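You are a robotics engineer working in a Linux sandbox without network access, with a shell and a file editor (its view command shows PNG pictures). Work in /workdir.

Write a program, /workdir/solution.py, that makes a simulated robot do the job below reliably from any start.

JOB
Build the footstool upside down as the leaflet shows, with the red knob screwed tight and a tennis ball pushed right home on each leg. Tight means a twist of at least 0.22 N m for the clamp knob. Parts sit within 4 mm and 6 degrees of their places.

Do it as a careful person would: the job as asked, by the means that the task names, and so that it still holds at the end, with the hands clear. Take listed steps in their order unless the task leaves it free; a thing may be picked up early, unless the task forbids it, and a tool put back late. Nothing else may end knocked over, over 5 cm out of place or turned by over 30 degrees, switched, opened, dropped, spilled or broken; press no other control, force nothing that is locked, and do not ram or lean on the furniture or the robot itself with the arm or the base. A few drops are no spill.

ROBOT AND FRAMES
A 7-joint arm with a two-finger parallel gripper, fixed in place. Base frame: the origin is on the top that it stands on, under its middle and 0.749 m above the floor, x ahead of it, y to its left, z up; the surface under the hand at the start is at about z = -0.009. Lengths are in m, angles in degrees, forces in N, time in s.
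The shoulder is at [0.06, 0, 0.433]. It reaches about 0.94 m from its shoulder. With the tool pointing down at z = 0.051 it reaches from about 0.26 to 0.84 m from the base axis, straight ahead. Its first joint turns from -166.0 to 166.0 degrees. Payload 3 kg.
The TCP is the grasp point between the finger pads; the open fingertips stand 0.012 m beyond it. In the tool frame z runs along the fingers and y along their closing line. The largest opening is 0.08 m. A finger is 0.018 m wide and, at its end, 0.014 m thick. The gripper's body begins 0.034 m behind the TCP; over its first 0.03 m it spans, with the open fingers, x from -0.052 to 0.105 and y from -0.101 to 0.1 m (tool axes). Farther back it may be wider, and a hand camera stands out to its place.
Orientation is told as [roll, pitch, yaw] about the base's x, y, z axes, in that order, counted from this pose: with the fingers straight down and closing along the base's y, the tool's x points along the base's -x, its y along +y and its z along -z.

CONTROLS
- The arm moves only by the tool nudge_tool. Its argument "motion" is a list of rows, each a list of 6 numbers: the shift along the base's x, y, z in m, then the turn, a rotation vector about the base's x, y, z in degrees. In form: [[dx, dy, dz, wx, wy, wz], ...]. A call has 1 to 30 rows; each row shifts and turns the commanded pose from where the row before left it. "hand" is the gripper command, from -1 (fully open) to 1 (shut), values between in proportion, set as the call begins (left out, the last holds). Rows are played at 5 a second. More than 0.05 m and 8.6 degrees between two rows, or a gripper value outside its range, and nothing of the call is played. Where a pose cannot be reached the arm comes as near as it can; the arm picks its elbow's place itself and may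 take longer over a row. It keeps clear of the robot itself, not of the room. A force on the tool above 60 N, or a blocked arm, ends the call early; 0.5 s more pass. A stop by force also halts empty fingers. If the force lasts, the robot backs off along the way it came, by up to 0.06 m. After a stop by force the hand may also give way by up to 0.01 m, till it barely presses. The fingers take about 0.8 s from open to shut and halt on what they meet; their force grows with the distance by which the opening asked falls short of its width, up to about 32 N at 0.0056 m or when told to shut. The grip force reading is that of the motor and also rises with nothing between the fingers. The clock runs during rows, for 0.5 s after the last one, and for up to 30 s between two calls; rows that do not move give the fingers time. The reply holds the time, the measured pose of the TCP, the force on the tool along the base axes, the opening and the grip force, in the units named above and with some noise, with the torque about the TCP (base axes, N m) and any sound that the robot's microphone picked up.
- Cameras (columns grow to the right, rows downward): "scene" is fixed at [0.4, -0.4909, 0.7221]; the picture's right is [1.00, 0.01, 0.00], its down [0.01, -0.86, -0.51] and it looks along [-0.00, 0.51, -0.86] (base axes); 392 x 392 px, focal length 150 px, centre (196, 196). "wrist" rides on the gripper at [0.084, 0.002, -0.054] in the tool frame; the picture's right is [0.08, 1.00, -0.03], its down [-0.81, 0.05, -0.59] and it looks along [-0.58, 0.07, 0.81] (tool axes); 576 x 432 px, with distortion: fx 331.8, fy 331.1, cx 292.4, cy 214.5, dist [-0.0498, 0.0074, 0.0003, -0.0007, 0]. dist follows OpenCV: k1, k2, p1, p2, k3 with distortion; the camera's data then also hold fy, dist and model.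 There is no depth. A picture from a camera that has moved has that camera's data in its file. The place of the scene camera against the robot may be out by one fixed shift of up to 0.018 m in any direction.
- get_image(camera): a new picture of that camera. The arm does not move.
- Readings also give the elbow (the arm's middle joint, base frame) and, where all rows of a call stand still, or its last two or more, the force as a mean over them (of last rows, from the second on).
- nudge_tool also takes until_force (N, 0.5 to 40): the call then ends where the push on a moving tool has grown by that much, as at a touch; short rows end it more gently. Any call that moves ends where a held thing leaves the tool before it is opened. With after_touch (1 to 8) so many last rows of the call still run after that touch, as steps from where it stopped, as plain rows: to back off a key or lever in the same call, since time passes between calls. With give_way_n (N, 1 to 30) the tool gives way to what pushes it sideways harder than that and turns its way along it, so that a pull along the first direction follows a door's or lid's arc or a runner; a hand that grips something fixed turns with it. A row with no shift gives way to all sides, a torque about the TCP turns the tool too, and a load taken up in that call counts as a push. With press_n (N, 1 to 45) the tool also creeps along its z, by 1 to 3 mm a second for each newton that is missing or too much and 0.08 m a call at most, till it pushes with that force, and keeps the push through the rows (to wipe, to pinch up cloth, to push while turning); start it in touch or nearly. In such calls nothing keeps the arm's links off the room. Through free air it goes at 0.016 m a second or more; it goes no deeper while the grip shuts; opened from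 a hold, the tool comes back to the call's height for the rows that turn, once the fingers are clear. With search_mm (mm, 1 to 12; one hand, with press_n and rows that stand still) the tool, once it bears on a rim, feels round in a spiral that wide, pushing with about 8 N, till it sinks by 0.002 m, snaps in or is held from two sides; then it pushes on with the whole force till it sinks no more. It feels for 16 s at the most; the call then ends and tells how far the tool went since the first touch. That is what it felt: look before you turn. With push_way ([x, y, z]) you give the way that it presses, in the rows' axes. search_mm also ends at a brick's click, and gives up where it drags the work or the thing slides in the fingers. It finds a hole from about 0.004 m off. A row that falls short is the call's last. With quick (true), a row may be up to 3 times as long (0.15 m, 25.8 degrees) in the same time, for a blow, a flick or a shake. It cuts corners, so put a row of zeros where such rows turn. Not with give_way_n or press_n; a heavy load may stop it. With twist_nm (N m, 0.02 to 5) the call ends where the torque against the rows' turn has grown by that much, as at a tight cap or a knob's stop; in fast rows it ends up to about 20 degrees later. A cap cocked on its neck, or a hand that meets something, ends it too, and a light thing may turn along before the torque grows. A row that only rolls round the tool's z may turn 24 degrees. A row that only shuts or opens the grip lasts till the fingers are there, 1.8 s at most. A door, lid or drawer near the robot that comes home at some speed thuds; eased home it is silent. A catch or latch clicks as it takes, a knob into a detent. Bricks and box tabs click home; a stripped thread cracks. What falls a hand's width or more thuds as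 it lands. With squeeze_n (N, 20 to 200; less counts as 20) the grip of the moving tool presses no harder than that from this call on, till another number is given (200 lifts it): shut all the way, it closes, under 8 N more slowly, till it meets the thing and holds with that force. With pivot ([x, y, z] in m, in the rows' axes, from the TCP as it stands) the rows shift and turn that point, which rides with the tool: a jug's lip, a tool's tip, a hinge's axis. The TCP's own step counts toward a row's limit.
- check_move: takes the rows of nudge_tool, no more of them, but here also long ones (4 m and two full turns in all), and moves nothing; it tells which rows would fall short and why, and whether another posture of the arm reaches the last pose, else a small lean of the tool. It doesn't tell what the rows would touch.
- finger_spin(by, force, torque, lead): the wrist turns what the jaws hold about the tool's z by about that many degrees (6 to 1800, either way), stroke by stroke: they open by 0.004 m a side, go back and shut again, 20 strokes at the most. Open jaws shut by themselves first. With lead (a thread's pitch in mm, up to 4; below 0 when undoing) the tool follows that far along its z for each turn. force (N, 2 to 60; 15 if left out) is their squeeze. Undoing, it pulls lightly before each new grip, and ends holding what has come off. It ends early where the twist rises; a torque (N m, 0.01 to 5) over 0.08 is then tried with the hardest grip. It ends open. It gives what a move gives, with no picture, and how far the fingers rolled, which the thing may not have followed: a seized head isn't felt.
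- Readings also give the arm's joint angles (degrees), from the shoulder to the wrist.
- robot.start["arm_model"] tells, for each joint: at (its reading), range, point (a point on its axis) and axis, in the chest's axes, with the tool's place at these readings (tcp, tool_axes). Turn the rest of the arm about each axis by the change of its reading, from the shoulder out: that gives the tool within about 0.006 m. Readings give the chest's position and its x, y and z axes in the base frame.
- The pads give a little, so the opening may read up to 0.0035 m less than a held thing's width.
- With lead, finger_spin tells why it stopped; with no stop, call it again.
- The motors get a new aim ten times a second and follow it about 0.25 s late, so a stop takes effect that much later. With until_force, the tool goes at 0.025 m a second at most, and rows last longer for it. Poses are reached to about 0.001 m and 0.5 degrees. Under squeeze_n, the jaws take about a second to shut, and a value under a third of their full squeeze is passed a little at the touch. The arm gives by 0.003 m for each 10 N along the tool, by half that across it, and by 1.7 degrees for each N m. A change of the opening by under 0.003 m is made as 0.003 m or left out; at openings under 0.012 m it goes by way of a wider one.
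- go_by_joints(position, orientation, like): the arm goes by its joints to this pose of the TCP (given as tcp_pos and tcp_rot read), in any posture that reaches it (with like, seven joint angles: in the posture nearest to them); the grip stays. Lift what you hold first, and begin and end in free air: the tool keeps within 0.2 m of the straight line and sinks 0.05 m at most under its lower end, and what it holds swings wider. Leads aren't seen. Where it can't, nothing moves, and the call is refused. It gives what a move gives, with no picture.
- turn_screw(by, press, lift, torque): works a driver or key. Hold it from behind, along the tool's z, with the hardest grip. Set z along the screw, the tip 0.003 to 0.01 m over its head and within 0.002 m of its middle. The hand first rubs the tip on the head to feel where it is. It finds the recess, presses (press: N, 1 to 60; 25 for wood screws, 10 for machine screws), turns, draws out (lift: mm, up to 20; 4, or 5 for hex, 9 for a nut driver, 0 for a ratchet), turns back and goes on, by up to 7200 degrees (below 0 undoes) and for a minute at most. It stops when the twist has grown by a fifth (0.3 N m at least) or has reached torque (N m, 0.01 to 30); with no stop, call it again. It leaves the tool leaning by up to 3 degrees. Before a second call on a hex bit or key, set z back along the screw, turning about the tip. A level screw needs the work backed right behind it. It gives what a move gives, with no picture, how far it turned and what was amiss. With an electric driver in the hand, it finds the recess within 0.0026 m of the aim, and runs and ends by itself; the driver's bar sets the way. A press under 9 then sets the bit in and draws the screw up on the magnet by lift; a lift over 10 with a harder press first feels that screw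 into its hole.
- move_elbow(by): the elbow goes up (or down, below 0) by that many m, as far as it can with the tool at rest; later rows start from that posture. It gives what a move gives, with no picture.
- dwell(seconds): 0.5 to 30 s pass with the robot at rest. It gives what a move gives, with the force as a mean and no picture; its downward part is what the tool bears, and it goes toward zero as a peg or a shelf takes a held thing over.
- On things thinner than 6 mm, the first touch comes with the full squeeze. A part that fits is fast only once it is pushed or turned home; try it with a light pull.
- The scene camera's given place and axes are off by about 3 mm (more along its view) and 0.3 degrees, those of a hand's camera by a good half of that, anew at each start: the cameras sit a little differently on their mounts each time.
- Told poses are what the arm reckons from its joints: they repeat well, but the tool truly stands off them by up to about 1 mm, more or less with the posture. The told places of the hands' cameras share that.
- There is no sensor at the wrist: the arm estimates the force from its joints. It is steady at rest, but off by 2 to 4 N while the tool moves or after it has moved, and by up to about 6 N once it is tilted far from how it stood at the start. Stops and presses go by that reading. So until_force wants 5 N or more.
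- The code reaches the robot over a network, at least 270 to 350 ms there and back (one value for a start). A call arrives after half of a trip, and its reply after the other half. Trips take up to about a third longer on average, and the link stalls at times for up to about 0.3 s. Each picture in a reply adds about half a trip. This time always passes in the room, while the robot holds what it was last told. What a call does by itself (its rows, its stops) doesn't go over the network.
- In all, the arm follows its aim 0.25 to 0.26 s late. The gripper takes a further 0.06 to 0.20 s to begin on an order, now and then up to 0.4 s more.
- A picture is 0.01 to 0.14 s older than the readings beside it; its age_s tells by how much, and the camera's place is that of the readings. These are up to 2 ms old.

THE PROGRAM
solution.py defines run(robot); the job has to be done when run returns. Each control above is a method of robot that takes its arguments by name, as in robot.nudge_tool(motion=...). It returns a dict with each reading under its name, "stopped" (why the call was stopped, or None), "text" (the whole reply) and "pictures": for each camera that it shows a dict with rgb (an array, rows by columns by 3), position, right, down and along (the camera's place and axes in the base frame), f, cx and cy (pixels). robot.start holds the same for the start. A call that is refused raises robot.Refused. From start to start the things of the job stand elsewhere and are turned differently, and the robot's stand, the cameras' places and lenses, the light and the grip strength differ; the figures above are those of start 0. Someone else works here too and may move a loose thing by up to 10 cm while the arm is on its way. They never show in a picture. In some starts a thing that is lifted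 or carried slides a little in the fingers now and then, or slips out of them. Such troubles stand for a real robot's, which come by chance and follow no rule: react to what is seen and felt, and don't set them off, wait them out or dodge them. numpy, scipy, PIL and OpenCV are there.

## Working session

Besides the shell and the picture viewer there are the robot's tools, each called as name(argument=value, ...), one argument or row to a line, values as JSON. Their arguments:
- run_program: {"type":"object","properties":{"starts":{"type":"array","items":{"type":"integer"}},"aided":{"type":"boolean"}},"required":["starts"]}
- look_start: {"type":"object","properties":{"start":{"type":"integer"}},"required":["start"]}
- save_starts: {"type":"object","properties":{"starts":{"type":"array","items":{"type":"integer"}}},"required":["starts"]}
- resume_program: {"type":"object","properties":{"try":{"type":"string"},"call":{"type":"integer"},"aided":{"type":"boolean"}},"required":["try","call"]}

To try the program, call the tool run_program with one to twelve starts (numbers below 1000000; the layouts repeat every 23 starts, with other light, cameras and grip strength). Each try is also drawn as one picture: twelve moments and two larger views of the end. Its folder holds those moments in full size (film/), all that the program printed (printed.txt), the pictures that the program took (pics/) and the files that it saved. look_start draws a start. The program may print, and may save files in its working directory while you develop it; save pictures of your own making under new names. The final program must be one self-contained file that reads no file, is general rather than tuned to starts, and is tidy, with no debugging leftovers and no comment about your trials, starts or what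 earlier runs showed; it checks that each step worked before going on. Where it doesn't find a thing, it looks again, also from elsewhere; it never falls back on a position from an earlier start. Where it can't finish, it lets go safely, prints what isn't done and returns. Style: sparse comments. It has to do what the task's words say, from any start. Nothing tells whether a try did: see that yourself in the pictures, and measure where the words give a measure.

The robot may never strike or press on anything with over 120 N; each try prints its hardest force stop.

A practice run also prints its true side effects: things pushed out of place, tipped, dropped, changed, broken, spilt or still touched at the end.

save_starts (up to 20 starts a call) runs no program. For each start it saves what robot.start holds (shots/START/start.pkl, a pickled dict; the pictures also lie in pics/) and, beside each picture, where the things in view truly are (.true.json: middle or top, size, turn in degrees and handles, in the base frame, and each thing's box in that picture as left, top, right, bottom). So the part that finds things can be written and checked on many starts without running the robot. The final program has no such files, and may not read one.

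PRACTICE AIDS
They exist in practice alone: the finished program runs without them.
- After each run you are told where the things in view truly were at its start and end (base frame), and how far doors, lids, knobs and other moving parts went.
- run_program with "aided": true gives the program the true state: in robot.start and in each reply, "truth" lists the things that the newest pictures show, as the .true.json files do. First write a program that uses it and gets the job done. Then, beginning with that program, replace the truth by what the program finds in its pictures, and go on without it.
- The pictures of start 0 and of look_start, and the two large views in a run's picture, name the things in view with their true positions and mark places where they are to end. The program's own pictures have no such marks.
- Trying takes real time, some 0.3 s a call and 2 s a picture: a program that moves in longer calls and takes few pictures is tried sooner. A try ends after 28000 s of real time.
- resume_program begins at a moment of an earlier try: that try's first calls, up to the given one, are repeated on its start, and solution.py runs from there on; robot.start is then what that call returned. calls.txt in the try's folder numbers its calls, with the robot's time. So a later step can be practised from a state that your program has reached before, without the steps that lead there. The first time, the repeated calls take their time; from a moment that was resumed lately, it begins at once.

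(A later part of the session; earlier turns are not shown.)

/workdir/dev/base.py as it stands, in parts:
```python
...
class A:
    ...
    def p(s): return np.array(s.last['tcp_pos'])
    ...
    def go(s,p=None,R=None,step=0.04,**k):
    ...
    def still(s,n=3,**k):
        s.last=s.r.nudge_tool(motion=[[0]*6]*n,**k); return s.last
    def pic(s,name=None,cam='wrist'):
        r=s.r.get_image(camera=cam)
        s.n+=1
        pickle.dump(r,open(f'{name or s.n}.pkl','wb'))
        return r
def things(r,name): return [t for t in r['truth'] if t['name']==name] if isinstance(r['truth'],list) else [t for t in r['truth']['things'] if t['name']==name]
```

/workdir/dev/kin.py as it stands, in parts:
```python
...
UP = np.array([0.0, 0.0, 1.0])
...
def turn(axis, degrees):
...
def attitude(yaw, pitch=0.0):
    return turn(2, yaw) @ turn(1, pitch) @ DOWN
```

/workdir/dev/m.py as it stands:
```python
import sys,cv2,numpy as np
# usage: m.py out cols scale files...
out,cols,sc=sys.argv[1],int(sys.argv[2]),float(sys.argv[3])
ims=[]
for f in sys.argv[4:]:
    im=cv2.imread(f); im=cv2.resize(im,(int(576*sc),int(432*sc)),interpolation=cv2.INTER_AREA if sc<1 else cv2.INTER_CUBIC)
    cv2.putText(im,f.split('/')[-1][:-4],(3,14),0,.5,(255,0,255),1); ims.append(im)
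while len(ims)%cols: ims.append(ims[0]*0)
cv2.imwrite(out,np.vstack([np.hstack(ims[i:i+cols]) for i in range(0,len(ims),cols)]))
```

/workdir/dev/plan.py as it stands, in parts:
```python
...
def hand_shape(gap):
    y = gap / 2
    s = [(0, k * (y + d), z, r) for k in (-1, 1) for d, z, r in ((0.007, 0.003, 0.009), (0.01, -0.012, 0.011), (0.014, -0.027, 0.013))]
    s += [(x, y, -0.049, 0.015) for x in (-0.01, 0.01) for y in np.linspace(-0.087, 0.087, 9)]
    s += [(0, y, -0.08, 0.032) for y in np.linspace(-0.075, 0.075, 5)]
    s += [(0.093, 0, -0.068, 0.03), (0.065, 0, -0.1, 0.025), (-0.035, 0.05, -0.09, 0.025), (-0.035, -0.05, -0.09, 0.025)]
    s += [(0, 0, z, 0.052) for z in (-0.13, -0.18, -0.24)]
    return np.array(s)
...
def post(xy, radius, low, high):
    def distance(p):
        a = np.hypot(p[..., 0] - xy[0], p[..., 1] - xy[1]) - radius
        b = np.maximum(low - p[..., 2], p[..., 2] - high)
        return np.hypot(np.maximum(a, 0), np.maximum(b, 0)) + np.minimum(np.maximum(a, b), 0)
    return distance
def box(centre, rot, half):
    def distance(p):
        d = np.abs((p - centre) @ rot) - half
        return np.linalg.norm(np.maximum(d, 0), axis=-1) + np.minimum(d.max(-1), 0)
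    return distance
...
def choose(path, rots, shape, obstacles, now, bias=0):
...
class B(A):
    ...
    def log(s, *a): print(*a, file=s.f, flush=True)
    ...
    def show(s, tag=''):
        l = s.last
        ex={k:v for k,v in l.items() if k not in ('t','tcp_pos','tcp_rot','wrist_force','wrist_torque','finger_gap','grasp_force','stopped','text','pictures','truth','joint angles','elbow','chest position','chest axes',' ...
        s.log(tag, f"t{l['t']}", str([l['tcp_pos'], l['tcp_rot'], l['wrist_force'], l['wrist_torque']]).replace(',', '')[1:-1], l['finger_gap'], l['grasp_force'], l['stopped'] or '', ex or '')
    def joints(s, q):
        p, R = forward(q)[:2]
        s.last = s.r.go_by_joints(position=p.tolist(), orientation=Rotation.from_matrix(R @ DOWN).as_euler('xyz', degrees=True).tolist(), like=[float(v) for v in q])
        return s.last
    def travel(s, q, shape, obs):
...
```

run_program(
  starts=[11],
  aided=true,
)

```text
start 11: the program crashed; ended at 0 s after 0 calls; force stops 0; side effects: none; picture: runs/007_start11/film.png
truly, at the start (base frame, m): footstool leg middle [0.792, 0.113, 0.078], turned -64.0 degrees; footstool leg middle [0.267, -0.32, 0.078], turned 128.0 degrees; footstool leg middle [0.737, 0.07, 0.078], turned 91.0 degrees; footstool leg middle [0.217, -0.369, 0.078], turned 88.0 degrees; cross brace middle [0.173, -0.229, 0.007], turned 39.0 degrees; tennis ball middle [0.724, 0.168, 0.029], turned -8.0 degrees; tennis ball middle [0.646, 0.106, 0.029], turned 148.0 degrees; tennis ball middle [0.663, 0.246, 0.029], turned -106.0 degrees; tennis ball middle [0.584, 0.185, 0.029], turned -170.0 degrees; brace tray middle [0.198, -0.249, 0.009], turned -136.0 degrees; footstool seat middle [0.441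, -0.04, 0.063], turned -176.0 degrees
truly, at the end (base frame, m): footstool leg middle [0.792, 0.113, 0.078], turned -64.0 degrees; footstool leg middle [0.267, -0.32, 0.078], turned 128.0 degrees; footstool leg middle [0.737, 0.07, 0.078], turned 91.0 degrees; footstool leg middle [0.217, -0.369, 0.078], turned 88.0 degrees; cross brace middle [0.173, -0.229, 0.007], turned 39.0 degrees; tennis ball middle [0.724, 0.168, 0.029], turned -8.0 degrees; tennis ball middle [0.646, 0.106, 0.029], turned 148.0 degrees; tennis ball middle [0.663, 0.246, 0.029], turned -106.0 degrees; tennis ball middle [0.584, 0.185, 0.029], turned -170.0 degrees; brace tray middle [0.198, -0.249, 0.009], turned -136.0 degrees; footstool seat middle [0.441, -0.04, 0.063], turned -176.0 degrees
Traceback (most recent call last):
  File "solution.py", line 5, in run
    legs=things(T,'footstool leg'); seat=things(T,'footstool seat')[0]; leaf=things(T,'footstool leaflet')[0]
                                                                             ~~~~~~~~~~~~~~~~~~~~~~~~~~~~~^^^
IndexError: list index out of range
```

```bash
cd /workdir; cat $(ls -d runs/* | tail -1)/log.txt | sed 's/  */ /g; s/np.float64//g' | cut -c1-330
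```

```text
(no output)
```

run_program(
  starts=[18],
  aided=true,
)

```text
start 18: the program ran to its end; ended at 189 s after 76 calls; force stops 0; side effects: none; picture: runs/008_start18/film.png
truly, at the start (base frame, m): footstool leg middle [0.82, 0.249, 0.074], turned -25.0 degrees; footstool leg middle [0.348, -0.242, 0.074], turned 33.0 degrees; footstool leg middle [0.772, 0.199, 0.074], turned 104.0 degrees; footstool leg middle [0.289, -0.277, 0.074], turned -3.0 degrees; cross brace middle [0.289, -0.126, 0.003], turned 25.0 degrees; tennis ball middle [0.746, 0.293, 0.026], turned -143.0 degrees; tennis ball middle [0.677, 0.222, 0.026], turned 127.0 degrees; tennis ball middle [0.676, 0.361, 0.026], turned 2.0 degrees; tennis ball middle [0.607, 0.291, 0.026], turned 151.0 degrees; footstool seat middle [0.5, 0.047, 0.059], turned 172.0 degrees; brace tray middle [0.297, -0.158, 0.005], turned -149.0 degrees; footstool leaflet middle [0.886, 0.109, 0.114], turned -134.0 degrees; tennis ball tray middle [0.701, 0.268, 0.005], turned -134.0 degrees
truly, at the end (base frame, m): footstool leg middle [0.425, -0.011, 0.094], turned -82.0 degrees; footstool leg middle [0.551, -0.027, 0.094], turned 63.0 degrees; footstool leg middle [0.493, 0.062, 0.027], turned -94.0 degrees; footstool leg middle [0.441, 0.116, 0.094], turned 120.0 degrees; cross brace middle [0.289, -0.126, 0.003], turned 25.0 degrees; tennis ball middle [0.746, 0.293, 0.026], turned -143.0 degrees; tennis ball middle [0.677, 0.222, 0.026], turned 127.0 degrees; tennis ball middle [0.676, 0.361, 0.026], turned 2.0 degrees; tennis ball middle [0.607, 0.291, 0.026], turned 151.0 degrees; footstool seat middle [0.496, 0.044, 0.059], turned 172.0 degrees; tennis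 ball tray middle [0.701, 0.268, 0.005], turned -134.0 degrees; brace tray middle [0.297, -0.158, 0.005], turned -149.0 degrees
```

```bash
cd /workdir; cat $(ls -d runs/* | tail -1)/log.txt | sed 's/  */ /g; s/np.float64//g' | cut -c1-330
```

```text
{'name': 'footstool seat', 'centre': [0.5, 0.047, 0.059], 'size': [0.266, 0.266, 0.135], 'yaw': 172.0, 'tilt': 0, 'foot_top_z': [-0.009, 0.126]} 1.023076923076923
leg 0 345.0 -10.0 [19. 60. 0. 63. -7. 50. 38.] ((12.075713045523894), (23.04698959493296), (0.009510338922759702), (0.0))
via high 0.11979245038568574 0.017865315339213622
hover t6.8 [0.8201 0.2491 0.1948] [-0.1 -9.8 -15.3] [-0.9 -0.1 1.3] [-0.14 -0.18 0.01] 0.08 0.0 
[19.8 59.8 -1.2 62.3 -6. 50.1 38.1] [0.82 0.249 0.195]
at t10.1 [0.8201 0.2489 0.1354] [0.2 -10.2 -14.8] [-0.2 0.4 0.2] [-0.03 -0.09 -0.11] 0.06 0.1 
grip t11.7 [0.82 0.2489 0.1349] [-0.1 -9.7 -14.7] [0.5 0.3 -0.4] [-0.02 -0.05 -0.18] 0.0184 46.4 {'mean force': [0.22, 0.46, -0.34]}
lift t13.8 [0.8198 0.2492 0.2154] [0.1 -10.1 -15.2] [-0.8 0.8 -1.4] [-0.06 -0.25 0.07] 0.0184 46.0 
sock 285.0 [ -2. -2. 0. 162. -30. 19. 101.] ((7.38073613704042), (11.537829810580547), (0.009730769230769088), (0.0))
via high 0.021078030874717203 0.03473076923076897
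over t23.6 [0.4267 -0.0079 0.1908] [0.0 -10.2 -75.0] [-0.3 0.4 -0.5] [-0.17 -0.26 0.0] 0.0184 46.4 
over t24.6 [0.4275 -0.0077 0.1904] [-0.1 -10.2 -75.0] [-0.6 -0.2 -0.9] [-0.09 -0.41 -0.03] 0.0184 45.4 
[ 0.42687263 -0.00810542 0.18273077] [([0.427, -0.008, 0.129], 0), ([0.348, -0.242, 0.074], 0), ([0.772, 0.199, 0.074], 0), ([0.289, -0.277, 0.074], 0)]
in t26.9 [0.4274 -0.0077 0.1811] [0.1 -10.0 -75.0] [0.0 1.2 -0.7] [-0.09 -0.13 -0.01] 0.0184 46.1 stopped in row 5: the force on the tool changed by as much as was asked; the commanded pose now lies on the row's line, as far along as the tool got {'stopped in row 5': "the force on the tool changed by as much as was asked; the co
search t46.4 [0.423 -0.0103 0.1544] [0.2 -10.0 -70.9] [-2.1 0.5 8.5] [-0.02 -0.44 -0.02] 0.0183 45.6 {'mean force': [-1.15, 0.99, 6.76], 'the tool went since the first touch': [-0.0047, -0.0022, -0.0002]}
press t49.3 [0.4245 -0.0102 0.1542] [0.3 -9.9 -70.9] [-1.4 -0.5 36.7] [-0.1 -0.03 -0.01] 0.0183 46.0 {'mean force': [-1.6, -0.28, 32.45]}
open t51.5 [0.4243 -0.0103 0.1539] [0.2 -9.9 -70.9] [-0.9 1.0 2.4] [-0.09 -0.37 -0.05] 0.06 0.0 {'mean force': [-1.09, 0.99, 2.54]}
[([0.424, -0.011, 0.094], 0, [0.015, 0.172]), ([0.348, -0.242, 0.074], 0, [-0.005, 0.153]), ([0.772, 0.199, 0.074], 0, [-0.005, 0.153]), ([0.289, -0.277, 0.074], 0, [-0.005, 0.153])]
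leg 1 225.0 0.0 [-40. 3. -0. 160. 0. 17. 95.] ((0.4373958931243791), (13.642956722219822), (0.03937282110894465), (0.0))
hover t56.2 [0.3476 -0.2423 0.1944] [-0.1 0.0 -135.2] [-0.3 1.9 0.7] [-0.11 -0.16 -0.16] 0.06 0.0 
[-35.9 2.7 -4.1 160.3 0.7 17. 94.6] [ 0.348 -0.242 0.195]
at t59.5 [0.3473 -0.2423 0.1347] [-0.1 -0.1 -135.0] [-1.4 1.2 0.7] [-0.22 -0.37 -0.08] 0.06 0.1 
grip t60.9 [0.3475 -0.2423 0.1349] [0.0 -0.1 -134.6] [-0.8 0.1 0.6] [-0.17 -0.4 0.05] 0.0184 46.1 {'mean force': [-0.93, 0.27, 0.6]}
lift t63.0 [0.3476 -0.2423 0.2154] [0.2 0.3 -135.1] [-0.9 1.7 -1.6] [-0.28 -0.28 -0.2] 0.0184 45.9 
sock 255.0 [ -3. 14. -0. 138. 0. 28. 102.] ((6.520330741520085), (17.02077200183794), (0.009730769230769227), (0.0))
over t68.6 [0.5548 -0.025 0.1909] [-0.1 0.0 -104.9] [-1.1 -0.1 -0.3] [-0.13 -0.39 -0.05] 0.0184 45.6 
over t69.6 [0.5551 -0.0259 0.1899] [-0.1 0.0 -104.9] [-2.6 0.2 -0.1] [-0.14 -0.42 -0.06] 0.0184 45.5 
[ 0.55510542 -0.02612737 0.18273077] [([0.424, -0.011, 0.094], 0), ([0.555, -0.025, 0.129], 0), ([0.772, 0.199, 0.074], 0), ([0.289, -0.277, 0.074], 0)]
in t71.8 [0.5554 -0.0265 0.1837] [0.3 0.3 -105.4] [0.9 0.4 1.1] [0.1 -0.11 0.02] 0.0184 46.0 stopped in row 4: the force on the tool changed by as much as was asked; the commanded pose now lies on the row's line, as far along as the tool got {'stopped in row 4': "the force on the tool changed by as much as was asked; the command
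search t89.1 [0.5483 -0.0286 0.1803] [0.7 -0.3 -105.3] [0.1 -0.8 3.1] [-0.07 -0.49 0.04] 0.0183 46.1 {'mean force': [-1.49, 0.72, 7.28], 'the tool went since the first touch': [-0.0072, -0.0019, -0.0034]}
press t92.0 [0.5513 -0.0282 0.1535] [0.4 -0.2 -105.3] [-6.0 1.7 33.1] [-0.47 -0.09 -0.08] 0.0183 46.3 {'mean force': [-2.97, 0.24, 17.83]}
open t94.8 [0.5512 -0.0282 0.1533] [0.2 0.0 -105.3] [-0.7 0.4 3.0] [-0.06 -0.32 0.01] 0.0598 0.0 {'mean force': [-0.69, 0.49, 3.03]}
[([0.424, -0.011, 0.094], 0, [0.015, 0.172]), ([0.551, -0.027, 0.094], 0, [0.015, 0.172]), ([0.772, 0.199, 0.074], 0, [-0.005, 0.153]), ([0.289, -0.277, 0.074], 0, [-0.005, 0.153])]
leg 2 315.0 0.0 [16. 51. 0. 77. 0. 53. 61.] ((4.1353877423492715), (38.796847210047005), (0.014156700927578057), (0.0))
via high 0.031433334873027186 0.0369455182198986
hover t104.1 [0.7719 0.1985 0.1952] [0.0 0.0 -45.0] [-1.7 2.2 2.5] [-0.27 -0.48 0.05] 0.0598 0.1 
[15.6 50.5 0. 77. -0.1 52.5 60.7] [0.772 0.199 0.195]
at t107.6 [0.7721 0.1992 0.1361] [0.0 0.0 -45.0] [-2.0 0.2 1.6] [-0.04 -0.31 -0.09] 0.0598 0.1 
grip t109.1 [0.772 0.1992 0.1357] [0.0 0.0 -45.0] [-1.9 0.2 1.6] [-0.02 -0.3 -0.09] 0.0185 45.8 {'mean force': [-1.93, 0.27, 1.57]}
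lift t111.1 [0.7714 0.1991 0.2137] [-0.1 0.0 -45.0] [-0.1 0.8 -1.1] [-0.15 -0.1 -0.18] 0.0185 45.8 
sock 0.0 [ 11. 17. 0. 133. 0. 30. 11.] ((6.717613921068821), (41.09245404696762), (0.009730769230769171), (0.0))
over t115.9 [0.5728 0.1026 0.1905] [0.1 -0.2 0.2] [-2.7 1.5 0.0] [-0.14 -0.38 -0.1] 0.0185 46.1 
over t116.9 [0.5732 0.1016 0.1907] [0.0 -0.1 0.1] [-1.4 1.6 -0.5] [-0.27 -0.34 -0.12] 0.0185 45.5 
[0.57312737 0.10210542 0.18273077] [([0.424, -0.011, 0.094], 0), ([0.551, -0.027, 0.094], 0), ([0.573, 0.102, 0.129], 0), ([0.289, -0.277, 0.074], 0)]
in t119.1 [0.5737 0.1019 0.185] [0.0 -0.1 0.2] [-0.8 0.0 1.1] [0.05 -0.28 0.04] 0.0185 45.6 stopped in row 4: the force on the tool changed by as much as was asked; the commanded pose now lies on the row's line, as far along as the tool got {'stopped in row 4': "the force on the tool changed by as much as was asked; the commande
search t136.5 [0.5759 0.0965 0.1849] [0.5 -0.6 0.0] [1.1 2.7 5.3] [0.17 -0.6 -0.14] 0.0184 45.7 {'mean force': [-1.26, 0.38, 7.36], 'the tool went since the first touch': [0.0017, -0.0053, -0.0003]}
press t139.4 [0.5778 0.0969 0.1848] [0.3 -0.5 0.0] [-1.5 3.6 33.3] [0.06 -0.07 -0.2] 0.0184 46.3 {'mean force': [-3.25, 2.5, 31.01]}
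open t141.8 [0.5777 0.0969 0.1846] [0.4 -0.4 0.0] [-1.1 0.3 1.2] [-0.12 -0.45 0.01] 0.0594 0.1 {'mean force': [-1.19, 0.36, 1.23]}
[([0.424, -0.011, 0.094], 0, [0.015, 0.172]), ([0.551, -0.027, 0.094], 0, [0.015, 0.172]), ([0.493, 0.105, 0.055], 91, [0.039, 0.071]), ([0.289, -0.277, 0.074], 0, [-0.005, 0.153])]
leg 3 240.0 0.0 [-50. 1. -0. 163. 0. 16. 70.] ((1.2663066457300225), (10.67376584849336), (0.07785628271153161), (0.0))
hover t147.0 [0.2885 -0.2776 0.195] [0.3 0.1 -120.2] [0.3 0.1 0.4] [-0.11 0.01 -0.05] 0.0594 0.0 
[-43.6 0.6 -6.9 163.5 0.9 15.7 68.9] [ 0.289 -0.277 0.195]
at t150.4 [0.2888 -0.2776 0.1349] [0.1 0.1 -120.0] [-0.8 0.9 1.6] [-0.24 -0.31 -0.05] 0.0594 0.1 
grip t151.9 [0.2888 -0.2775 0.1348] [0.1 0.1 -120.0] [-1.0 1.0 1.6] [-0.26 -0.31 -0.05] 0.0186 46.2 {'mean force': [-0.9, 0.95, 1.64]}
lift t153.9 [0.2887 -0.277 0.216] [0.1 0.0 -120.0] [-1.6 1.7 -1.4] [-0.15 -0.44 -0.01] 0.0186 45.9 
sock 0.0 [ 17. 2. -0. 156. 0. 22. 17.] ((6.823872292606928), (18.25867683795076), (0.009730769230769227), (0.0))
via high 0.074122760637157 0.03473076923076922
over t163.6 [0.4451 0.1206 0.1909] [-0.1 0.1 0.2] [-1.4 0.2 0.9] [-0.03 -0.41 -0.18] 0.0186 46.1 
over t164.7 [0.445 0.1206 0.1912] [-0.1 0.1 0.2] [-1.2 0.0 0.8] [-0.03 -0.4 -0.18] 0.0186 46.4 
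[0.44489458 0.12012737 0.18273077] [([0.424, -0.011, 0.094], 0), ([0.551, -0.027, 0.094], 0), ([0.493, 0.062, 0.027], 90), ([0.445, 0.12, 0.13], 0)]
in t166.9 [0.4447 0.1199 0.184] [-0.1 0.1 0.2] [-2.6 -0.1 -0.2] [0.05 -0.46 -0.15] 0.0186 46.0 stopped in row 4: the force on the tool changed by as much as was asked; the commanded pose now lies on the row's line, as far along as the tool got {'stopped in row 4': "the force on the tool changed by as much as was asked; the comma
search t181.2 [0.4446 0.1147 0.1539] [0.9 -0.1 0.1] [-1.0 0.3 1.2] [-0.16 -0.18 -0.12] 0.0185 45.8 stopped in row 5: it sank and bears again, or is held from two sides; the commanded pose is now the measured one {'mean force': [-1.82, 0.2, 6.81], 'the tool went since the first touch': [-0.0007, -0.0055, -0.0301], 'stopped in row
press t184.0 [0.445 0.1153 0.1539] [0.7 -0.1 0.1] [-12.0 -2.0 33.9] [-0.18 -0.12 -0.05] 0.0185 46.1 {'mean force': [-10.95, -2.03, 30.68]}
open t186.4 [0.445 0.1153 0.1537] [0.7 -0.1 0.1] [-1.1 1.3 2.0] [-0.27 -0.33 -0.04] 0.0595 0.0 {'mean force': [-1.06, 1.27, 2.02]}
[([0.425, -0.011, 0.094], 0, [0.015, 0.172]), ([0.551, -0.027, 0.094], 0, [0.015, 0.172]), ([0.493, 0.062, 0.027], 90, [0.01, 0.045]), ([0.441, 0.116, 0.094], 0, [0.015, 0.172])]
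```

```bash
cd /workdir; P=runs/008_start18/pics; ls $P/*.png | tr '\n' ' ' | sed "s#$P/##g"; F=($(ls $P/*wrist.png)); python3 dev/m.py tmp/a.png 3 1 ${F[1]} ${F[2]} ${F[3]} ${F[5]} ${F[7]} ${F[16]}
```

```text
000_scene.png 000_wrist.png 005_wrist.png 011_wrist.png 018_wrist.png 027_wrist.png 029_wrist.png 036_wrist.png 041_wrist.png 049_wrist.png 054_wrist.png 060_wrist.png 065_wrist.png 072_wrist.png 075_wrist.png 081_wrist.png 088_wrist.png 095_wrist.png 
```

View /workdir/tmp/a.png

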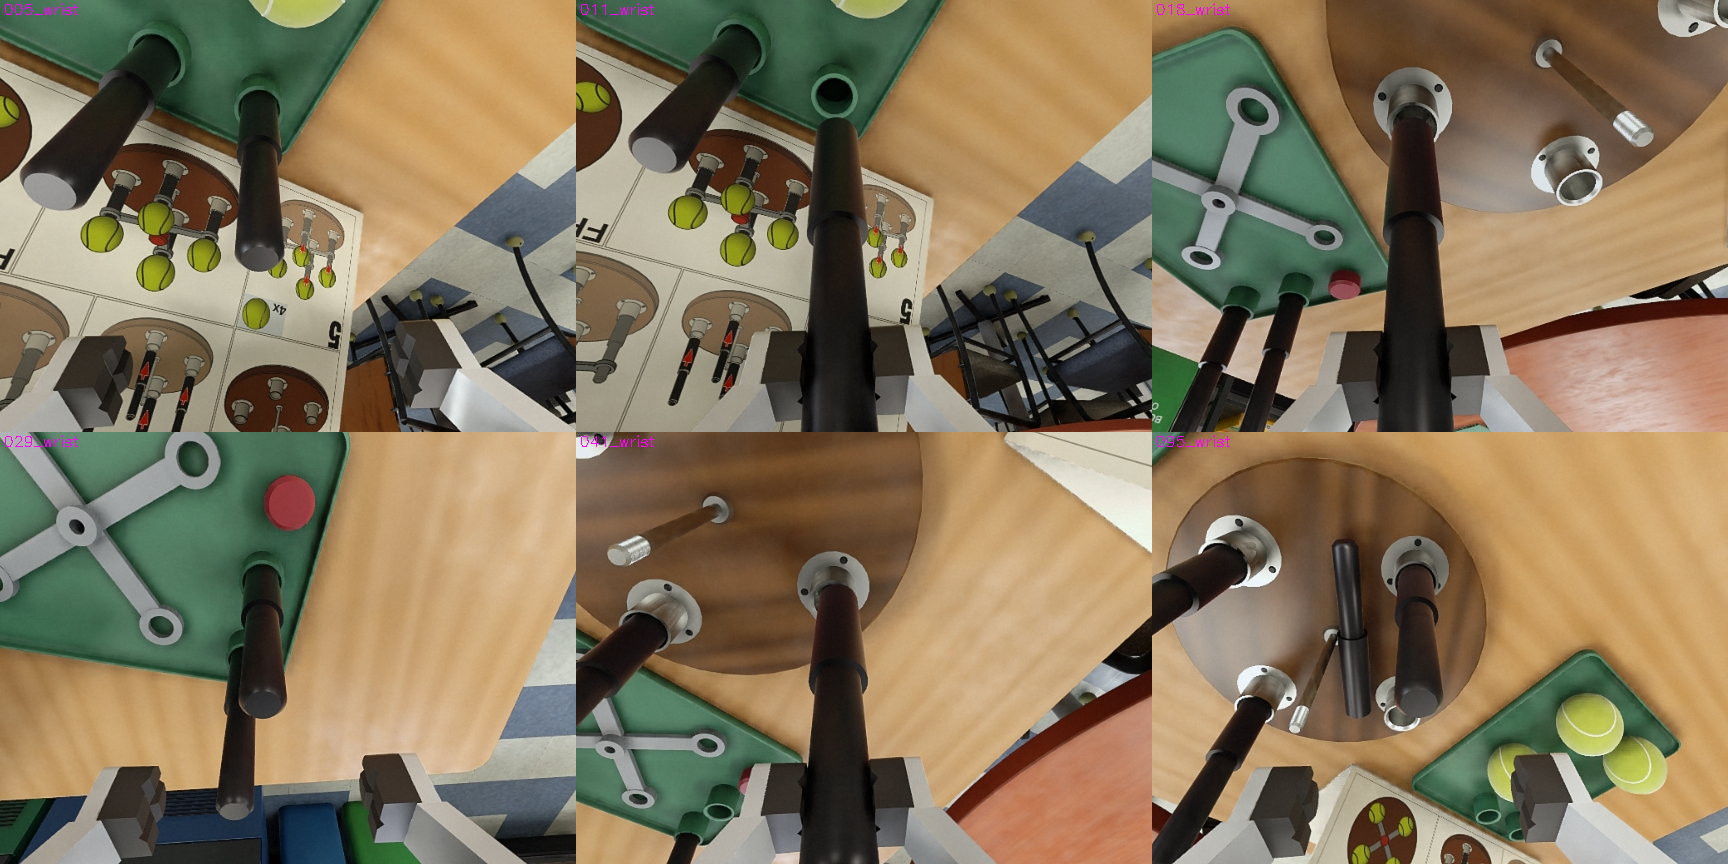

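```bash
cd /workdir; sed -i "s/l\['stopped'\] or '', ex or ''/(l['stopped'] or '')[11:60], {k:v for k,v in ex.items() if 'stopped' not in k and 'mean' not in k} or ''/" dev/plan.py
cat > solution.py <<'E'
import sys; sys.path.insert(0,'/workdir/dev')
from plan import *
def run(robot):
    a=B(robot); T=robot.start
    legs=things(T,'footstool leg'); seat=things(T,'footstool seat')[0]; leaf=things(T,'footstool leaflet')[0]
    z0=seat['foot_top_z'][0]; k=seat['size'][0]/.26; C=np.array(seat['centre'][:2])
    def sock(seat,i):
        t=np.radians(seat['yaw']+45+90*i); return seat['centre'][:2]+0.088*k*np.array([np.cos(t),np.sin(t)])
    fixed=[box(np.array(leaf['centre']),turn(2,leaf['yaw']),np.array(leaf['size'])/2-[0,.02,0]),post(C,.13,z0,z0+.05),post(C,.005,0,z0+.135)]
    fixed+=[post(b['centre'],.032,0,z0+.065) for b in things(T,'tennis ball')]
    pos=[np.r_[l['centre'][:2],l['foot_top_z'][1]] for l in legs]
    Y,P=[v.ravel() for v in np.meshgrid(np.arange(0,360,15.),[0,-10,10,-20,20.])]
    for i in range(4):
        obs=fixed+[post(p,.012,0,p[2]) for j,p in enumerate(pos) if j!=i]
        g=pos[i]-UP*.018
        j,q,info=choose(g+np.array([.06,.03,0])[:,None]*UP,attitude(Y,P),hand_shape(.06),obs,a.q,abs(P)/2)
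        R=attitude(Y[j],P[j])
        a.travel(q,hand_shape(.06),obs)
        a.go(g,R,step=.015,hand=-.5); a.go(g,R)
        a.still(1,hand=1)
        a.go(g+UP*.08,R,step=.015)
        load=np.vstack([hand_shape(.02),[np.r_[R.T@(-UP*d),.012] for d in np.linspace(.02,.125,6)]])
        t=np.r_[sock(seat,i),z0+(.053+.154)*k-.018]
        Y2=np.arange(0,360,15.)
        j2,q,info=choose(t+np.array([.03,.005])[:,None]*UP,attitude(Y2,P[j]+0*Y2),load,obs,a.q)
        R=attitude(Y2[j2],P[j])
        a.travel(q,load,obs); a.go(t+UP*.005,R,step=.01); a.go(t+UP*.005,R)
        a.go(t-UP*.04,R,step=.004,until_force=8); a.show('in')
        a.still(10,press_n=20,push_way=[0,0,-1]); a.show('press')
        a.still(1,hand=-.5)
        a.go(a.p+UP*.07,R,step=.015); r=a.pic(); seat=things(r,'footstool seat')[0]; a.log(seat['centre'],[(l['centre'],l['tilt']) for l in things(r,'footstool leg')][i])
        pos[i]=np.r_[sock(seat,i),z0+.177*k]
    obs=fixed+[post(p,.011,0,p[2]) for j,p in enumerate(pos)]
    br=things(T,'cross brace')[0]; a.log(br)
    g=np.r_[br['centre'][:2],br['foot_top_z'][0]+.014]
    Y=br['yaw']+90.*np.arange(4)
    j,q,info=choose(g+np.array([.15,.03,0])[:,None]*UP,attitude(Y,0*Y),hand_shape(.07),obs,a.q); R=attitude(Y[j]); a.log(Y[j],info)
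    a.travel(q,hand_shape(.06),obs); a.pic()
    a.go(g+UP*.03,R,step=.02,hand=-.8); a.pic(); a.go(g,R,step=.005,until_force=8); a.go(g,R); a.show('at brace')
    a.still(1,hand=1); a.show('grip')
    a.go(g+UP*.1,R,step=.015); a.show('lift'); r=a.pic(); a.log(things(r,'cross brace'))
    a.joints(np.array([-30,-10,0,130,0,60,a.q[6]])); a.show('high'); r=a.pic(); a.log(things(r,'cross brace'))
    Y=seat['yaw']+90.*np.arange(4); t=np.r_[seat['centre'][:2],z0+.177*k+.014]
    j,q,info=choose(t+np.array([.04,0])[:,None]*UP,attitude(Y,0*Y),hand_shape(.04),obs,a.q); R=attitude(Y[j]); a.log(Y[j],info)
    a.joints(q); a.go(t+UP*.005,R,step=.01); a.go(t+UP*.005,R); a.show('over'); r=a.pic(); a.log(things(r,'cross brace'))
    a.go(t-UP*.09,R,step=.004,until_force=8); a.show('in'); r=a.pic(); a.log(things(r,'cross brace'))
    a.still(10,press_n=15,push_way=[0,0,-1]); a.show('press'); r=a.pic(); a.log(things(r,'cross brace'))
E
```

```text
(no output)
```

run_program(
  starts=[18],
  aided=true,
)

```text
start 18: the program crashed; ended at 120 s after 61 calls; force stops 0; side effects: none; picture: runs/009_start18/film.png
truly, at the start (base frame, m): footstool leg middle [0.82, 0.249, 0.074], turned -25.0 degrees; footstool leg middle [0.348, -0.242, 0.074], turned 33.0 degrees; footstool leg middle [0.772, 0.199, 0.074], turned 104.0 degrees; footstool leg middle [0.289, -0.277, 0.074], turned -3.0 degrees; cross brace middle [0.289, -0.126, 0.003], turned 25.0 degrees; tennis ball middle [0.746, 0.293, 0.026], turned -143.0 degrees; tennis ball middle [0.677, 0.222, 0.026], turned 127.0 degrees; tennis ball middle [0.676, 0.361, 0.026], turned 2.0 degrees; tennis ball middle [0.607, 0.291, 0.026], turned 151.0 degrees; footstool seat middle [0.5, 0.047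, 0.059], turned 172.0 degrees; brace tray middle [0.297, -0.158, 0.005], turned -149.0 degrees; footstool leaflet middle [0.886, 0.109, 0.114], turned -134.0 degrees; tennis ball tray middle [0.701, 0.268, 0.005], turned -134.0 degrees
truly, at the end (base frame, m): footstool leg middle [0.428, -0.007, 0.094], turned -86.0 degrees; footstool leg middle [0.555, -0.025, 0.094], turned 64.0 degrees; footstool leg middle [0.572, 0.102, 0.094], turned 149.0 degrees; footstool leg middle [0.446, 0.12, 0.094], turned 117.0 degrees; cross brace middle [0.289, -0.126, 0.003], turned 25.0 degrees; tennis ball middle [0.746, 0.293, 0.026], turned -143.0 degrees; tennis ball middle [0.677, 0.222, 0.026], turned 127.0 degrees; tennis ball middle [0.675, 0.361, 0.026], turned 2.0 degrees; tennis ball middle [0.607, 0.291, 0.026], turned 151.0 degrees; footstool seat middle [0.5, 0.047, 0.059], turned 172.0 degrees; tennis ball tray middle [0.701, 0.268, 0.005], turned -134.0 degrees; brace tray middle [0.297, -0.158, 0.005], turned -149.0 degrees
Traceback (most recent call last):
  File "solution.py", line 38, in run
    a.travel(q,hand_shape(.06),obs); a.pic()
    ~~~~~~~~^^^^^^^^^^^^^^^^^^^^^^^
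  File "/workdir/dev/plan.py", line 72, in travel
    return s.joints(q)
           ~~~~~~~~^^^
  File "/workdir/dev/plan.py", line 61, in joints
    s.last = s.r.go_by_joints(position=p.tolist(), orientation=Rotation.from_matrix(R @ DOWN).as_euler('xyz', degrees=True).tolist(), like=[float(v) for v in q])
             ~~~~~~~~~~~~~~~~^^^^^^^^^^^^^^^^^^^^^^^^^^^^^^^^^^^^^^^^^^^^^^^^^^^^^^^^^^^^^^^^^^^^^^^^^^^^^^^^^^^^^^^^^^^^^^^^^^^^^^^^^^^^^^^^^^^^^^^^^^^^^^^^^^^^
Refused: it found no way there; nothing moved
```

```bash
cd /workdir; D=$(ls -d runs/* | tail -1); cat $D/log.txt | sed 's/  */ /g; s/np.float64//g' | cut -c1-200;  F=($(ls $D/pics/*wrist.png)); python3 dev/m.py tmp/a.png 3 1 ${F[5]} ${F[6]} ${F[7]} ${F[9]} ${F[10]} ${F[11]}; tail -1 $D/calls.txt
```

```text
via high 0.11979245038568574 0.017865315339213622
via high 0.02126209704638184 0.03677692307692289
in t26.8 [0.4287 -0.0073 0.1554] [-0.3 -10.0 -75.1] [1.2 -0.1 1.1] [0.03 -0.11 0.09] 0.0184 46.1 row 11: the force on the tool changed by as much 
press t29.7 [0.4287 -0.0069 0.1551] [-0.3 -10.2 -75.0] [-5.1 0.6 21.1] [-0.03 -0.06 -0.07] 0.0184 45.6 
[0.5, 0.047, 0.059] ([0.428, -0.007, 0.094], 0)
in t51.3 [0.5548 -0.0251 0.1547] [0.1 -0.1 -104.9] [-1.3 0.4 1.5] [-0.12 -0.35 -0.1] 0.0183 45.6 row 12: the force on the tool changed by as much 
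press t54.1 [0.5553 -0.0253 0.1547] [-0.1 -0.1 -104.9] [-5.1 0.4 18.4] [0.0 0.11 -0.14] 0.0183 46.0 
[0.5, 0.047, 0.059] ([0.555, -0.025, 0.094], 0)
via high 0.039346012740836184 0.0369455182198986
in t81.0 [0.5728 0.1018 0.1542] [0.0 0.2 -0.4] [-0.9 0.8 2.0] [-0.13 -0.3 -0.03] 0.0185 45.8 row 11: the force on the tool changed by as much 
press t83.9 [0.5735 0.1018 0.1544] [0.0 0.3 -0.4] [-4.4 1.2 18.3] [-0.19 -0.27 -0.12] 0.0185 46.1 
[0.5, 0.047, 0.059] ([0.572, 0.102, 0.094], 0)
via high 0.07322882835564395 0.03677692307692308
in t111.4 [0.4462 0.1196 0.1546] [0.0 0.0 -0.2] [-0.4 0.7 0.8] [-0.08 -0.18 -0.09] 0.0186 45.5 row 11: the force on the tool changed by as much 
press t114.3 [0.4467 0.1194 0.1548] [0.1 0.1 -0.2] [-4.8 0.0 19.0] [-0.03 -0.02 -0.19] 0.0186 46.6 
[0.5, 0.047, 0.059] ([0.446, 0.12, 0.094], 0)
{'name': 'cross brace', 'centre': [0.289, -0.126, 0.003], 'size': [0.162, 0.162, 0.016], 'yaw': 25.0, 'tilt': 0, 'foot_top_z': [-0.005, 0.011]}
25.0 ((inf), (-4.690688101562671), (0.0033752092299495634), (0.0))
60 118.8 s get_imageTraceback (most recent call last):
  File "/workdir/dev/m.py", line 9, in <module>
    cv2.imwrite(out,np.vstack([np.hstack(ims[i:i+cols]) for i in range(0,len(ims),cols)]))
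                    ~~~~~~~~~^^^^^^^^^^^^^^^^^^^^^^^^^^^^^^^^^^^^^^^^^^^^^^^^^^^^^^^^^^^^
    return _nx.concatenate(arrs, 0, dtype=dtype, casting=casting)
           ~~~~~~~~~~~~~~~^^^^^^^^^^^^^^^^^^^^^^^^^^^^^^^^^^^^^^^
ValueError: need at least one array to concatenate
```

View /workdir/tmp/a.png

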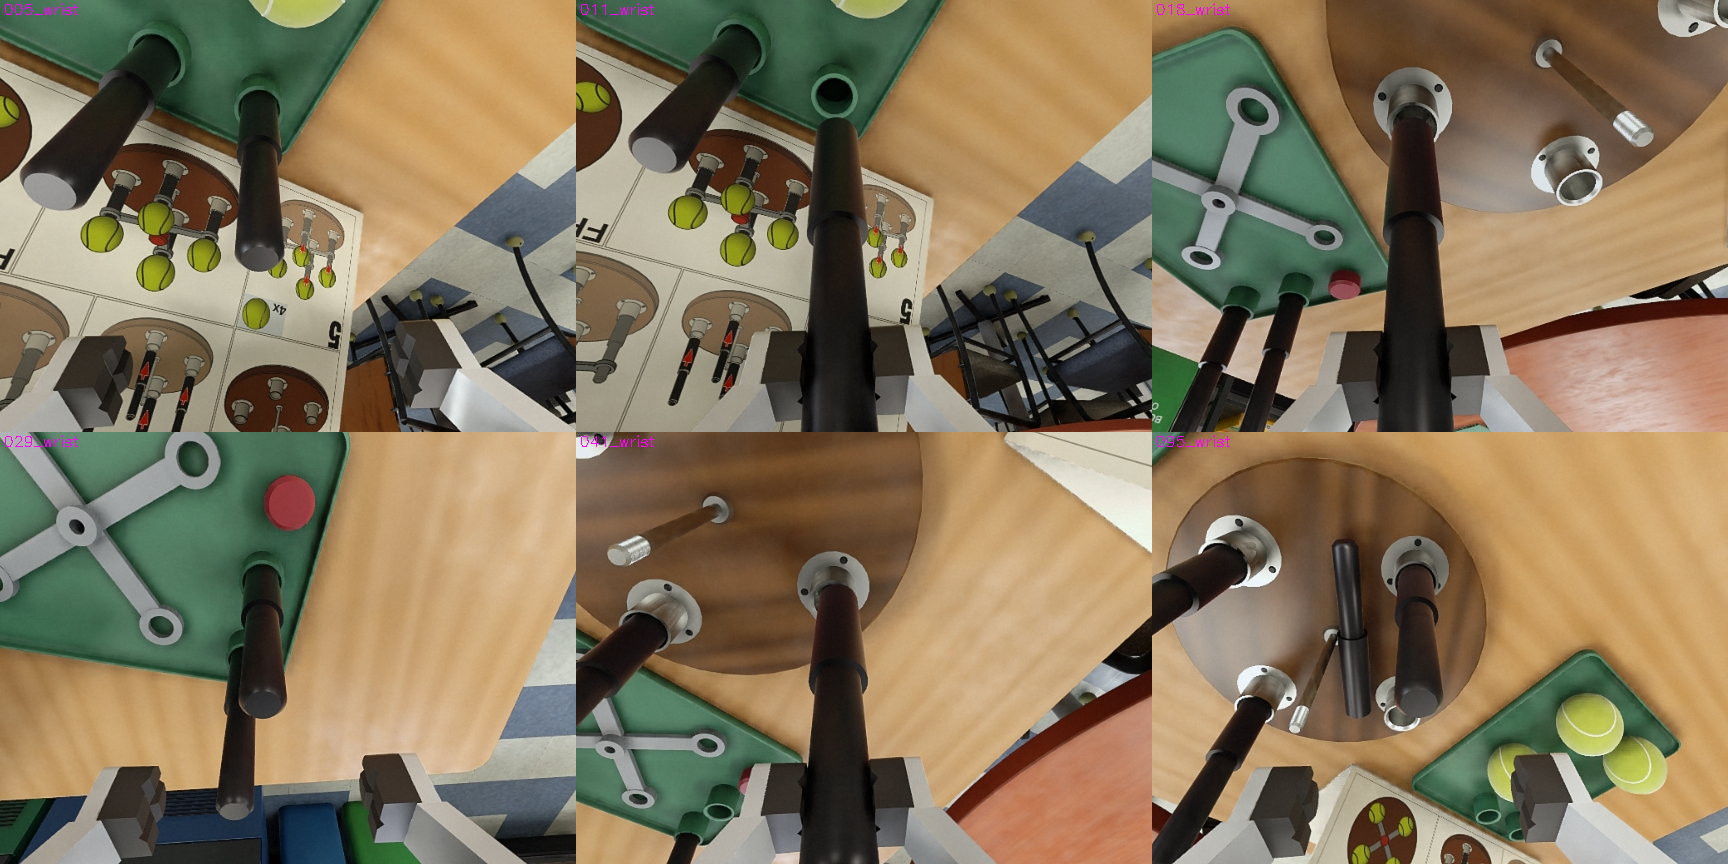

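```bash
cd /workdir; sed -i 's/^OWN = .*/OWN = [post((0.06, 0), 0.1, 0.1, 0.5), box(np.array([-0.06, 0, 0.05]), np.eye(3), np.array([0.21, 0.2, 0.05]))]/' dev/plan.py
cat > dev/s18.py <<'E'
from plan import *
z0=-.009;k=1.023;C=np.array([.5003,.0475]);SY=172
pos=[np.r_[p,.172] for p in ([.428,-.007],[.555,-.025],[.572,.102],[.446,.12])]
obs=[post(C,.13,z0,z0+.05),post(C,.005,0,z0+.135)]+[post(p,.011,0,p[2]) for p in pos]
def tr(r,n): return [(t['centre'],t['yaw'],t['tilt'],t['foot_top_z']) for t in things(r,n)]
E
cat > solution.py <<'E'
import sys; sys.path.insert(0,'/workdir/dev')
from s18 import *
def run(robot):
    a=B(robot); a.still(1)
    g=np.array([.289,-.126,-.005+.014])
    Y=25+90.*np.arange(4)
    j,q,info=choose(g+np.array([.09,.03,0])[:,None]*UP,attitude(Y,0*Y),hand_shape(.07),obs,a.q); R=attitude(Y[j]); a.log(Y[j],info,q)
    a.travel(q,hand_shape(.06),obs); a.pic()
    a.go(g+UP*.03,R,step=.02,hand=-.8); a.pic(); a.go(g,R,step=.005,until_force=8); a.go(g,R); a.show('at brace')
    a.still(1,hand=1); a.show('grip')
    a.go(g+UP*.09,R,step=.015); a.show('lift'); r=a.pic(); a.log(tr(r,'cross brace'))
    a.go(g+[.03,-.08,.22],R); a.show('high'); r=a.pic(); a.log(tr(r,'cross brace'))
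    Y=SY+90.*np.arange(4); t=np.r_[C,.172+.014]
    j,q,info=choose(t+np.array([.04,0])[:,None]*UP,attitude(Y,0*Y),hand_shape(.04),obs,a.q); R=attitude(Y[j]); a.log(Y[j],info)
    a.joints(q); a.go(t+UP*.005,R,step=.01); a.go(t+UP*.005,R); a.show('over'); r=a.pic(); a.log(tr(r,'cross brace'))
    a.go(t-UP*.09,R,step=.004,until_force=8); a.show('in'); r=a.pic(); a.log(tr(r,'cross brace'))
    a.still(10,press_n=15,push_way=[0,0,-1]); a.show('press'); r=a.pic(); a.log(tr(r,'cross brace'))
E
```

```text
(no output)
```

resume_program(
  try="009_start18",
  call=60,
  aided=true,
)

```text
start 18: the program ran to its end; ended at 159 s after 22 calls; force stops 0; side effects: fs brace is still touched; picture: runs/010_start18/film.png
truly, at the start (base frame, m): footstool leg middle [0.82, 0.249, 0.074], turned -25.0 degrees; footstool leg middle [0.348, -0.242, 0.074], turned 33.0 degrees; footstool leg middle [0.772, 0.199, 0.074], turned 104.0 degrees; footstool leg middle [0.289, -0.277, 0.074], turned -3.0 degrees; cross brace middle [0.289, -0.126, 0.003], turned 25.0 degrees; tennis ball middle [0.746, 0.293, 0.026], turned -143.0 degrees; tennis ball middle [0.677, 0.222, 0.026], turned 127.0 degrees; tennis ball middle [0.676, 0.361, 0.026], turned 2.0 degrees; tennis ball middle [0.607, 0.291, 0.026], turned 151.0 degrees; footstool seat middle [0.5, 0.047, 0.059], turned 172.0 degrees; brace tray middle [0.297, -0.158, 0.005], turned -149.0 degrees; footstool leaflet middle [0.886, 0.109, 0.114], turned -134.0 degrees; tennis ball tray middle [0.701, 0.268, 0.005], turned -134.0 degrees
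truly, at the end (base frame, m): footstool leg middle [0.428, -0.007, 0.094], turned -86.0 degrees; footstool leg middle [0.555, -0.025, 0.094], turned 64.0 degrees; footstool leg middle [0.572, 0.102, 0.094], turned 149.0 degrees; footstool leg middle [0.446, 0.12, 0.094], turned 117.0 degrees; cross brace middle [0.501, 0.047, 0.106], turned 82.0 degrees; tennis ball middle [0.746, 0.293, 0.026], turned -143.0 degrees; tennis ball middle [0.677, 0.222, 0.026], turned 127.0 degrees; tennis ball middle [0.675, 0.361, 0.026], turned 2.0 degrees; tennis ball middle [0.607, 0.291, 0.026], turned 151.0 degrees; clamp knob middle [0.399, -0.219, 0.006], turned 179.0 degrees; footstool seat middle [0.5, 0.047, 0.059], turned 172.0 degrees; brace tray middle [0.297, -0.158, 0.005], turned -149.0 degrees; tennis ball tray middle [0.701, 0.268, 0.005], turned -134.0 degrees; footstool leaflet middle [0.886, 0.109, 0.114], turned -134.0 degrees
```

```bash
cd /workdir; D=$(ls -d runs/* | tail -1); cat $D/log.txt | sed 's/  */ /g; s/np.float64//g' | cut -c1-200;  F=($(ls $D/pics/*wrist.png)); echo ${#F[@]}; python3 dev/m.py tmp/a.png 3 .9 ${F[-7]} ${F[-6]} ${F[-5]} ${F[-3]} ${F[-2]} ${F[-1]}; tail -1 $D/calls.txt
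```

```text
205.0 ((7.52483695780805), (2.366395846733276), (0.026453836736838182), (20.0)) [-55.90348812 28.24143387 38.65275443 167.00620903 61.27283583
 -19.69634524 74.47102313]
via high 0.040996793642161446 0.04755927994862612
at brace t135.2 [0.2888 -0.1262 0.0095] [0.0 0.0 -155.5] [-0.5 1.0 1.1] [-0.06 -0.31 -0.02] 0.0717 0.0 
grip t137.2 [0.2894 -0.1262 0.0096] [0.0 0.0 -155.4] [-1.1 0.4 0.1] [0.06 -0.52 -0.04] 0.0413 45.6 
lift t139.2 [0.2885 -0.1259 0.0984] [0.1 0.0 -154.9] [-1.0 0.8 0.2] [-0.05 -0.33 -0.17] 0.0413 45.3 
[([0.288, -0.126, 0.093], 25.0, 0, [0.085, 0.101])]
high t142.4 [0.3187 -0.2061 0.2296] [-0.1 0.2 -154.9] [-1.5 -0.8 1.6] [0.05 -0.42 -0.15] 0.0413 45.4 
[([0.318, -0.206, 0.223], 25.0, 0, [0.214, 0.231])]
262.0 ((0.4375731221690637), (14.842687783093595), (0.05209828148156049), (0.0))
over t148.7 [0.5001 0.0474 0.1909] [0.0 0.0 -98.4] [-1.5 1.0 -0.4] [-0.15 -0.4 -0.13] 0.0413 45.3 
[([0.5, 0.047, 0.184], 82.0, 0, [0.176, 0.192])]
in t154.5 [0.5009 0.0479 0.1128] [0.0 0.0 -97.9] [-1.0 -0.1 2.6] [0.0 -0.38 -0.06] 0.0413 44.9 row 22: the force on the tool changed by as much 
[([0.501, 0.048, 0.106], 82.0, 0, [0.098, 0.114])]
press t157.9 [0.5012 0.0478 0.1128] [0.0 0.1 -97.9] [-3.4 -0.2 15.5] [-0.49 -0.43 -0.17] 0.0413 44.4 
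[([0.501, 0.047, 0.106], 82.0, 0, [0.098, 0.114])]
8
82 158.2 s get_image
```

View /workdir/tmp/a.png

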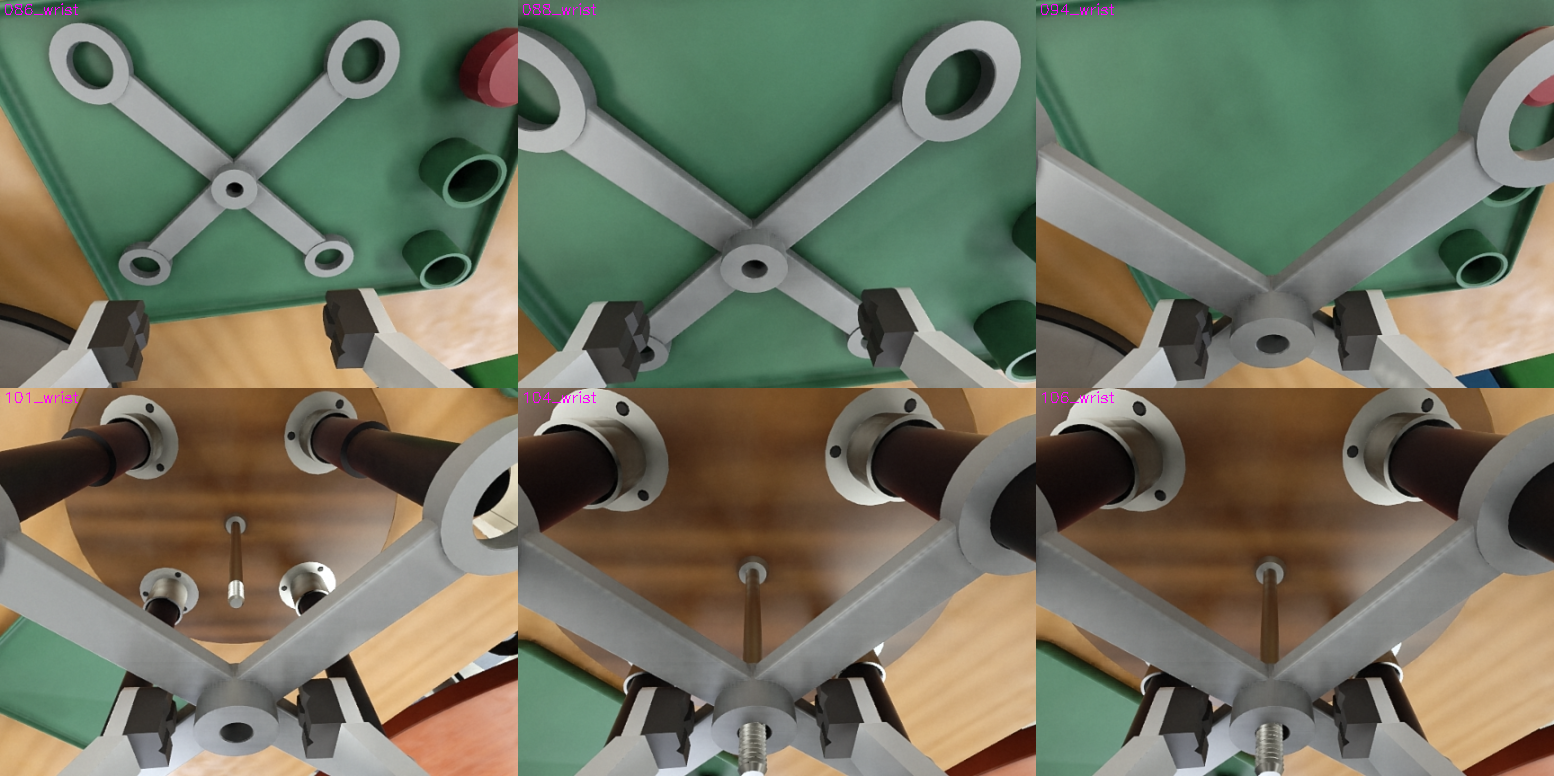

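```bash
cd /workdir; cat > solution.py <<'E'
import sys; sys.path.insert(0,'/workdir/dev')
from s18 import *
def run(robot):
    a=B(robot); a.still(1,hand=-.6)
    a.go(a.p+UP*.1,a.R,step=.015); a.pic()
    g=np.array([.399,-.219,.006+.011])
    Y=np.arange(0,360,15.)
    j,q,info=choose(g+np.array([.09,.03,0])[:,None]*UP,attitude(Y,0*Y),hand_shape(.07),obs,a.q); R=attitude(Y[j])
    a.travel(q,hand_shape(.06),obs); r=a.pic(); a.log(tr(r,'clamp knob'))
    a.go(g+UP*.02,R,step=.02,hand=-.8); a.go(g,R,step=.005); a.go(g,R); a.show('at knob')
    a.still(1,hand=1); a.show('grip')
    a.go(g+UP*.09,R,step=.015); a.show('lift'); r=a.pic(); a.log(tr(r,'clamp knob'))
    Y=SY+90.*np.arange(4); t=np.r_[C,.126+.0225]
    j,q,info=choose(t+np.array([.06,0])[:,None]*UP,attitude(Y,0*Y),hand_shape(.04),obs,a.q); R=attitude(Y[j]); a.log(Y[j],info)
    a.travel(q,hand_shape(.06),obs); a.go(t+UP*.005,R,step=.01); a.go(t+UP*.005,R); a.show('over'); r=a.pic(); a.log(tr(r,'clamp knob'))
    a.go(t-UP*.02,R,step=.002,until_force=6); a.show('in'); r=a.pic(); a.log(tr(r,'clamp knob'))
    for i in range(2):
        a.last=robot.finger_spin(by=90,force=20,torque=.3,lead=1.5); a.show('spin'); r=a.pic(); a.log(tr(r,'clamp knob'))
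E
```

```text
(no output)
```

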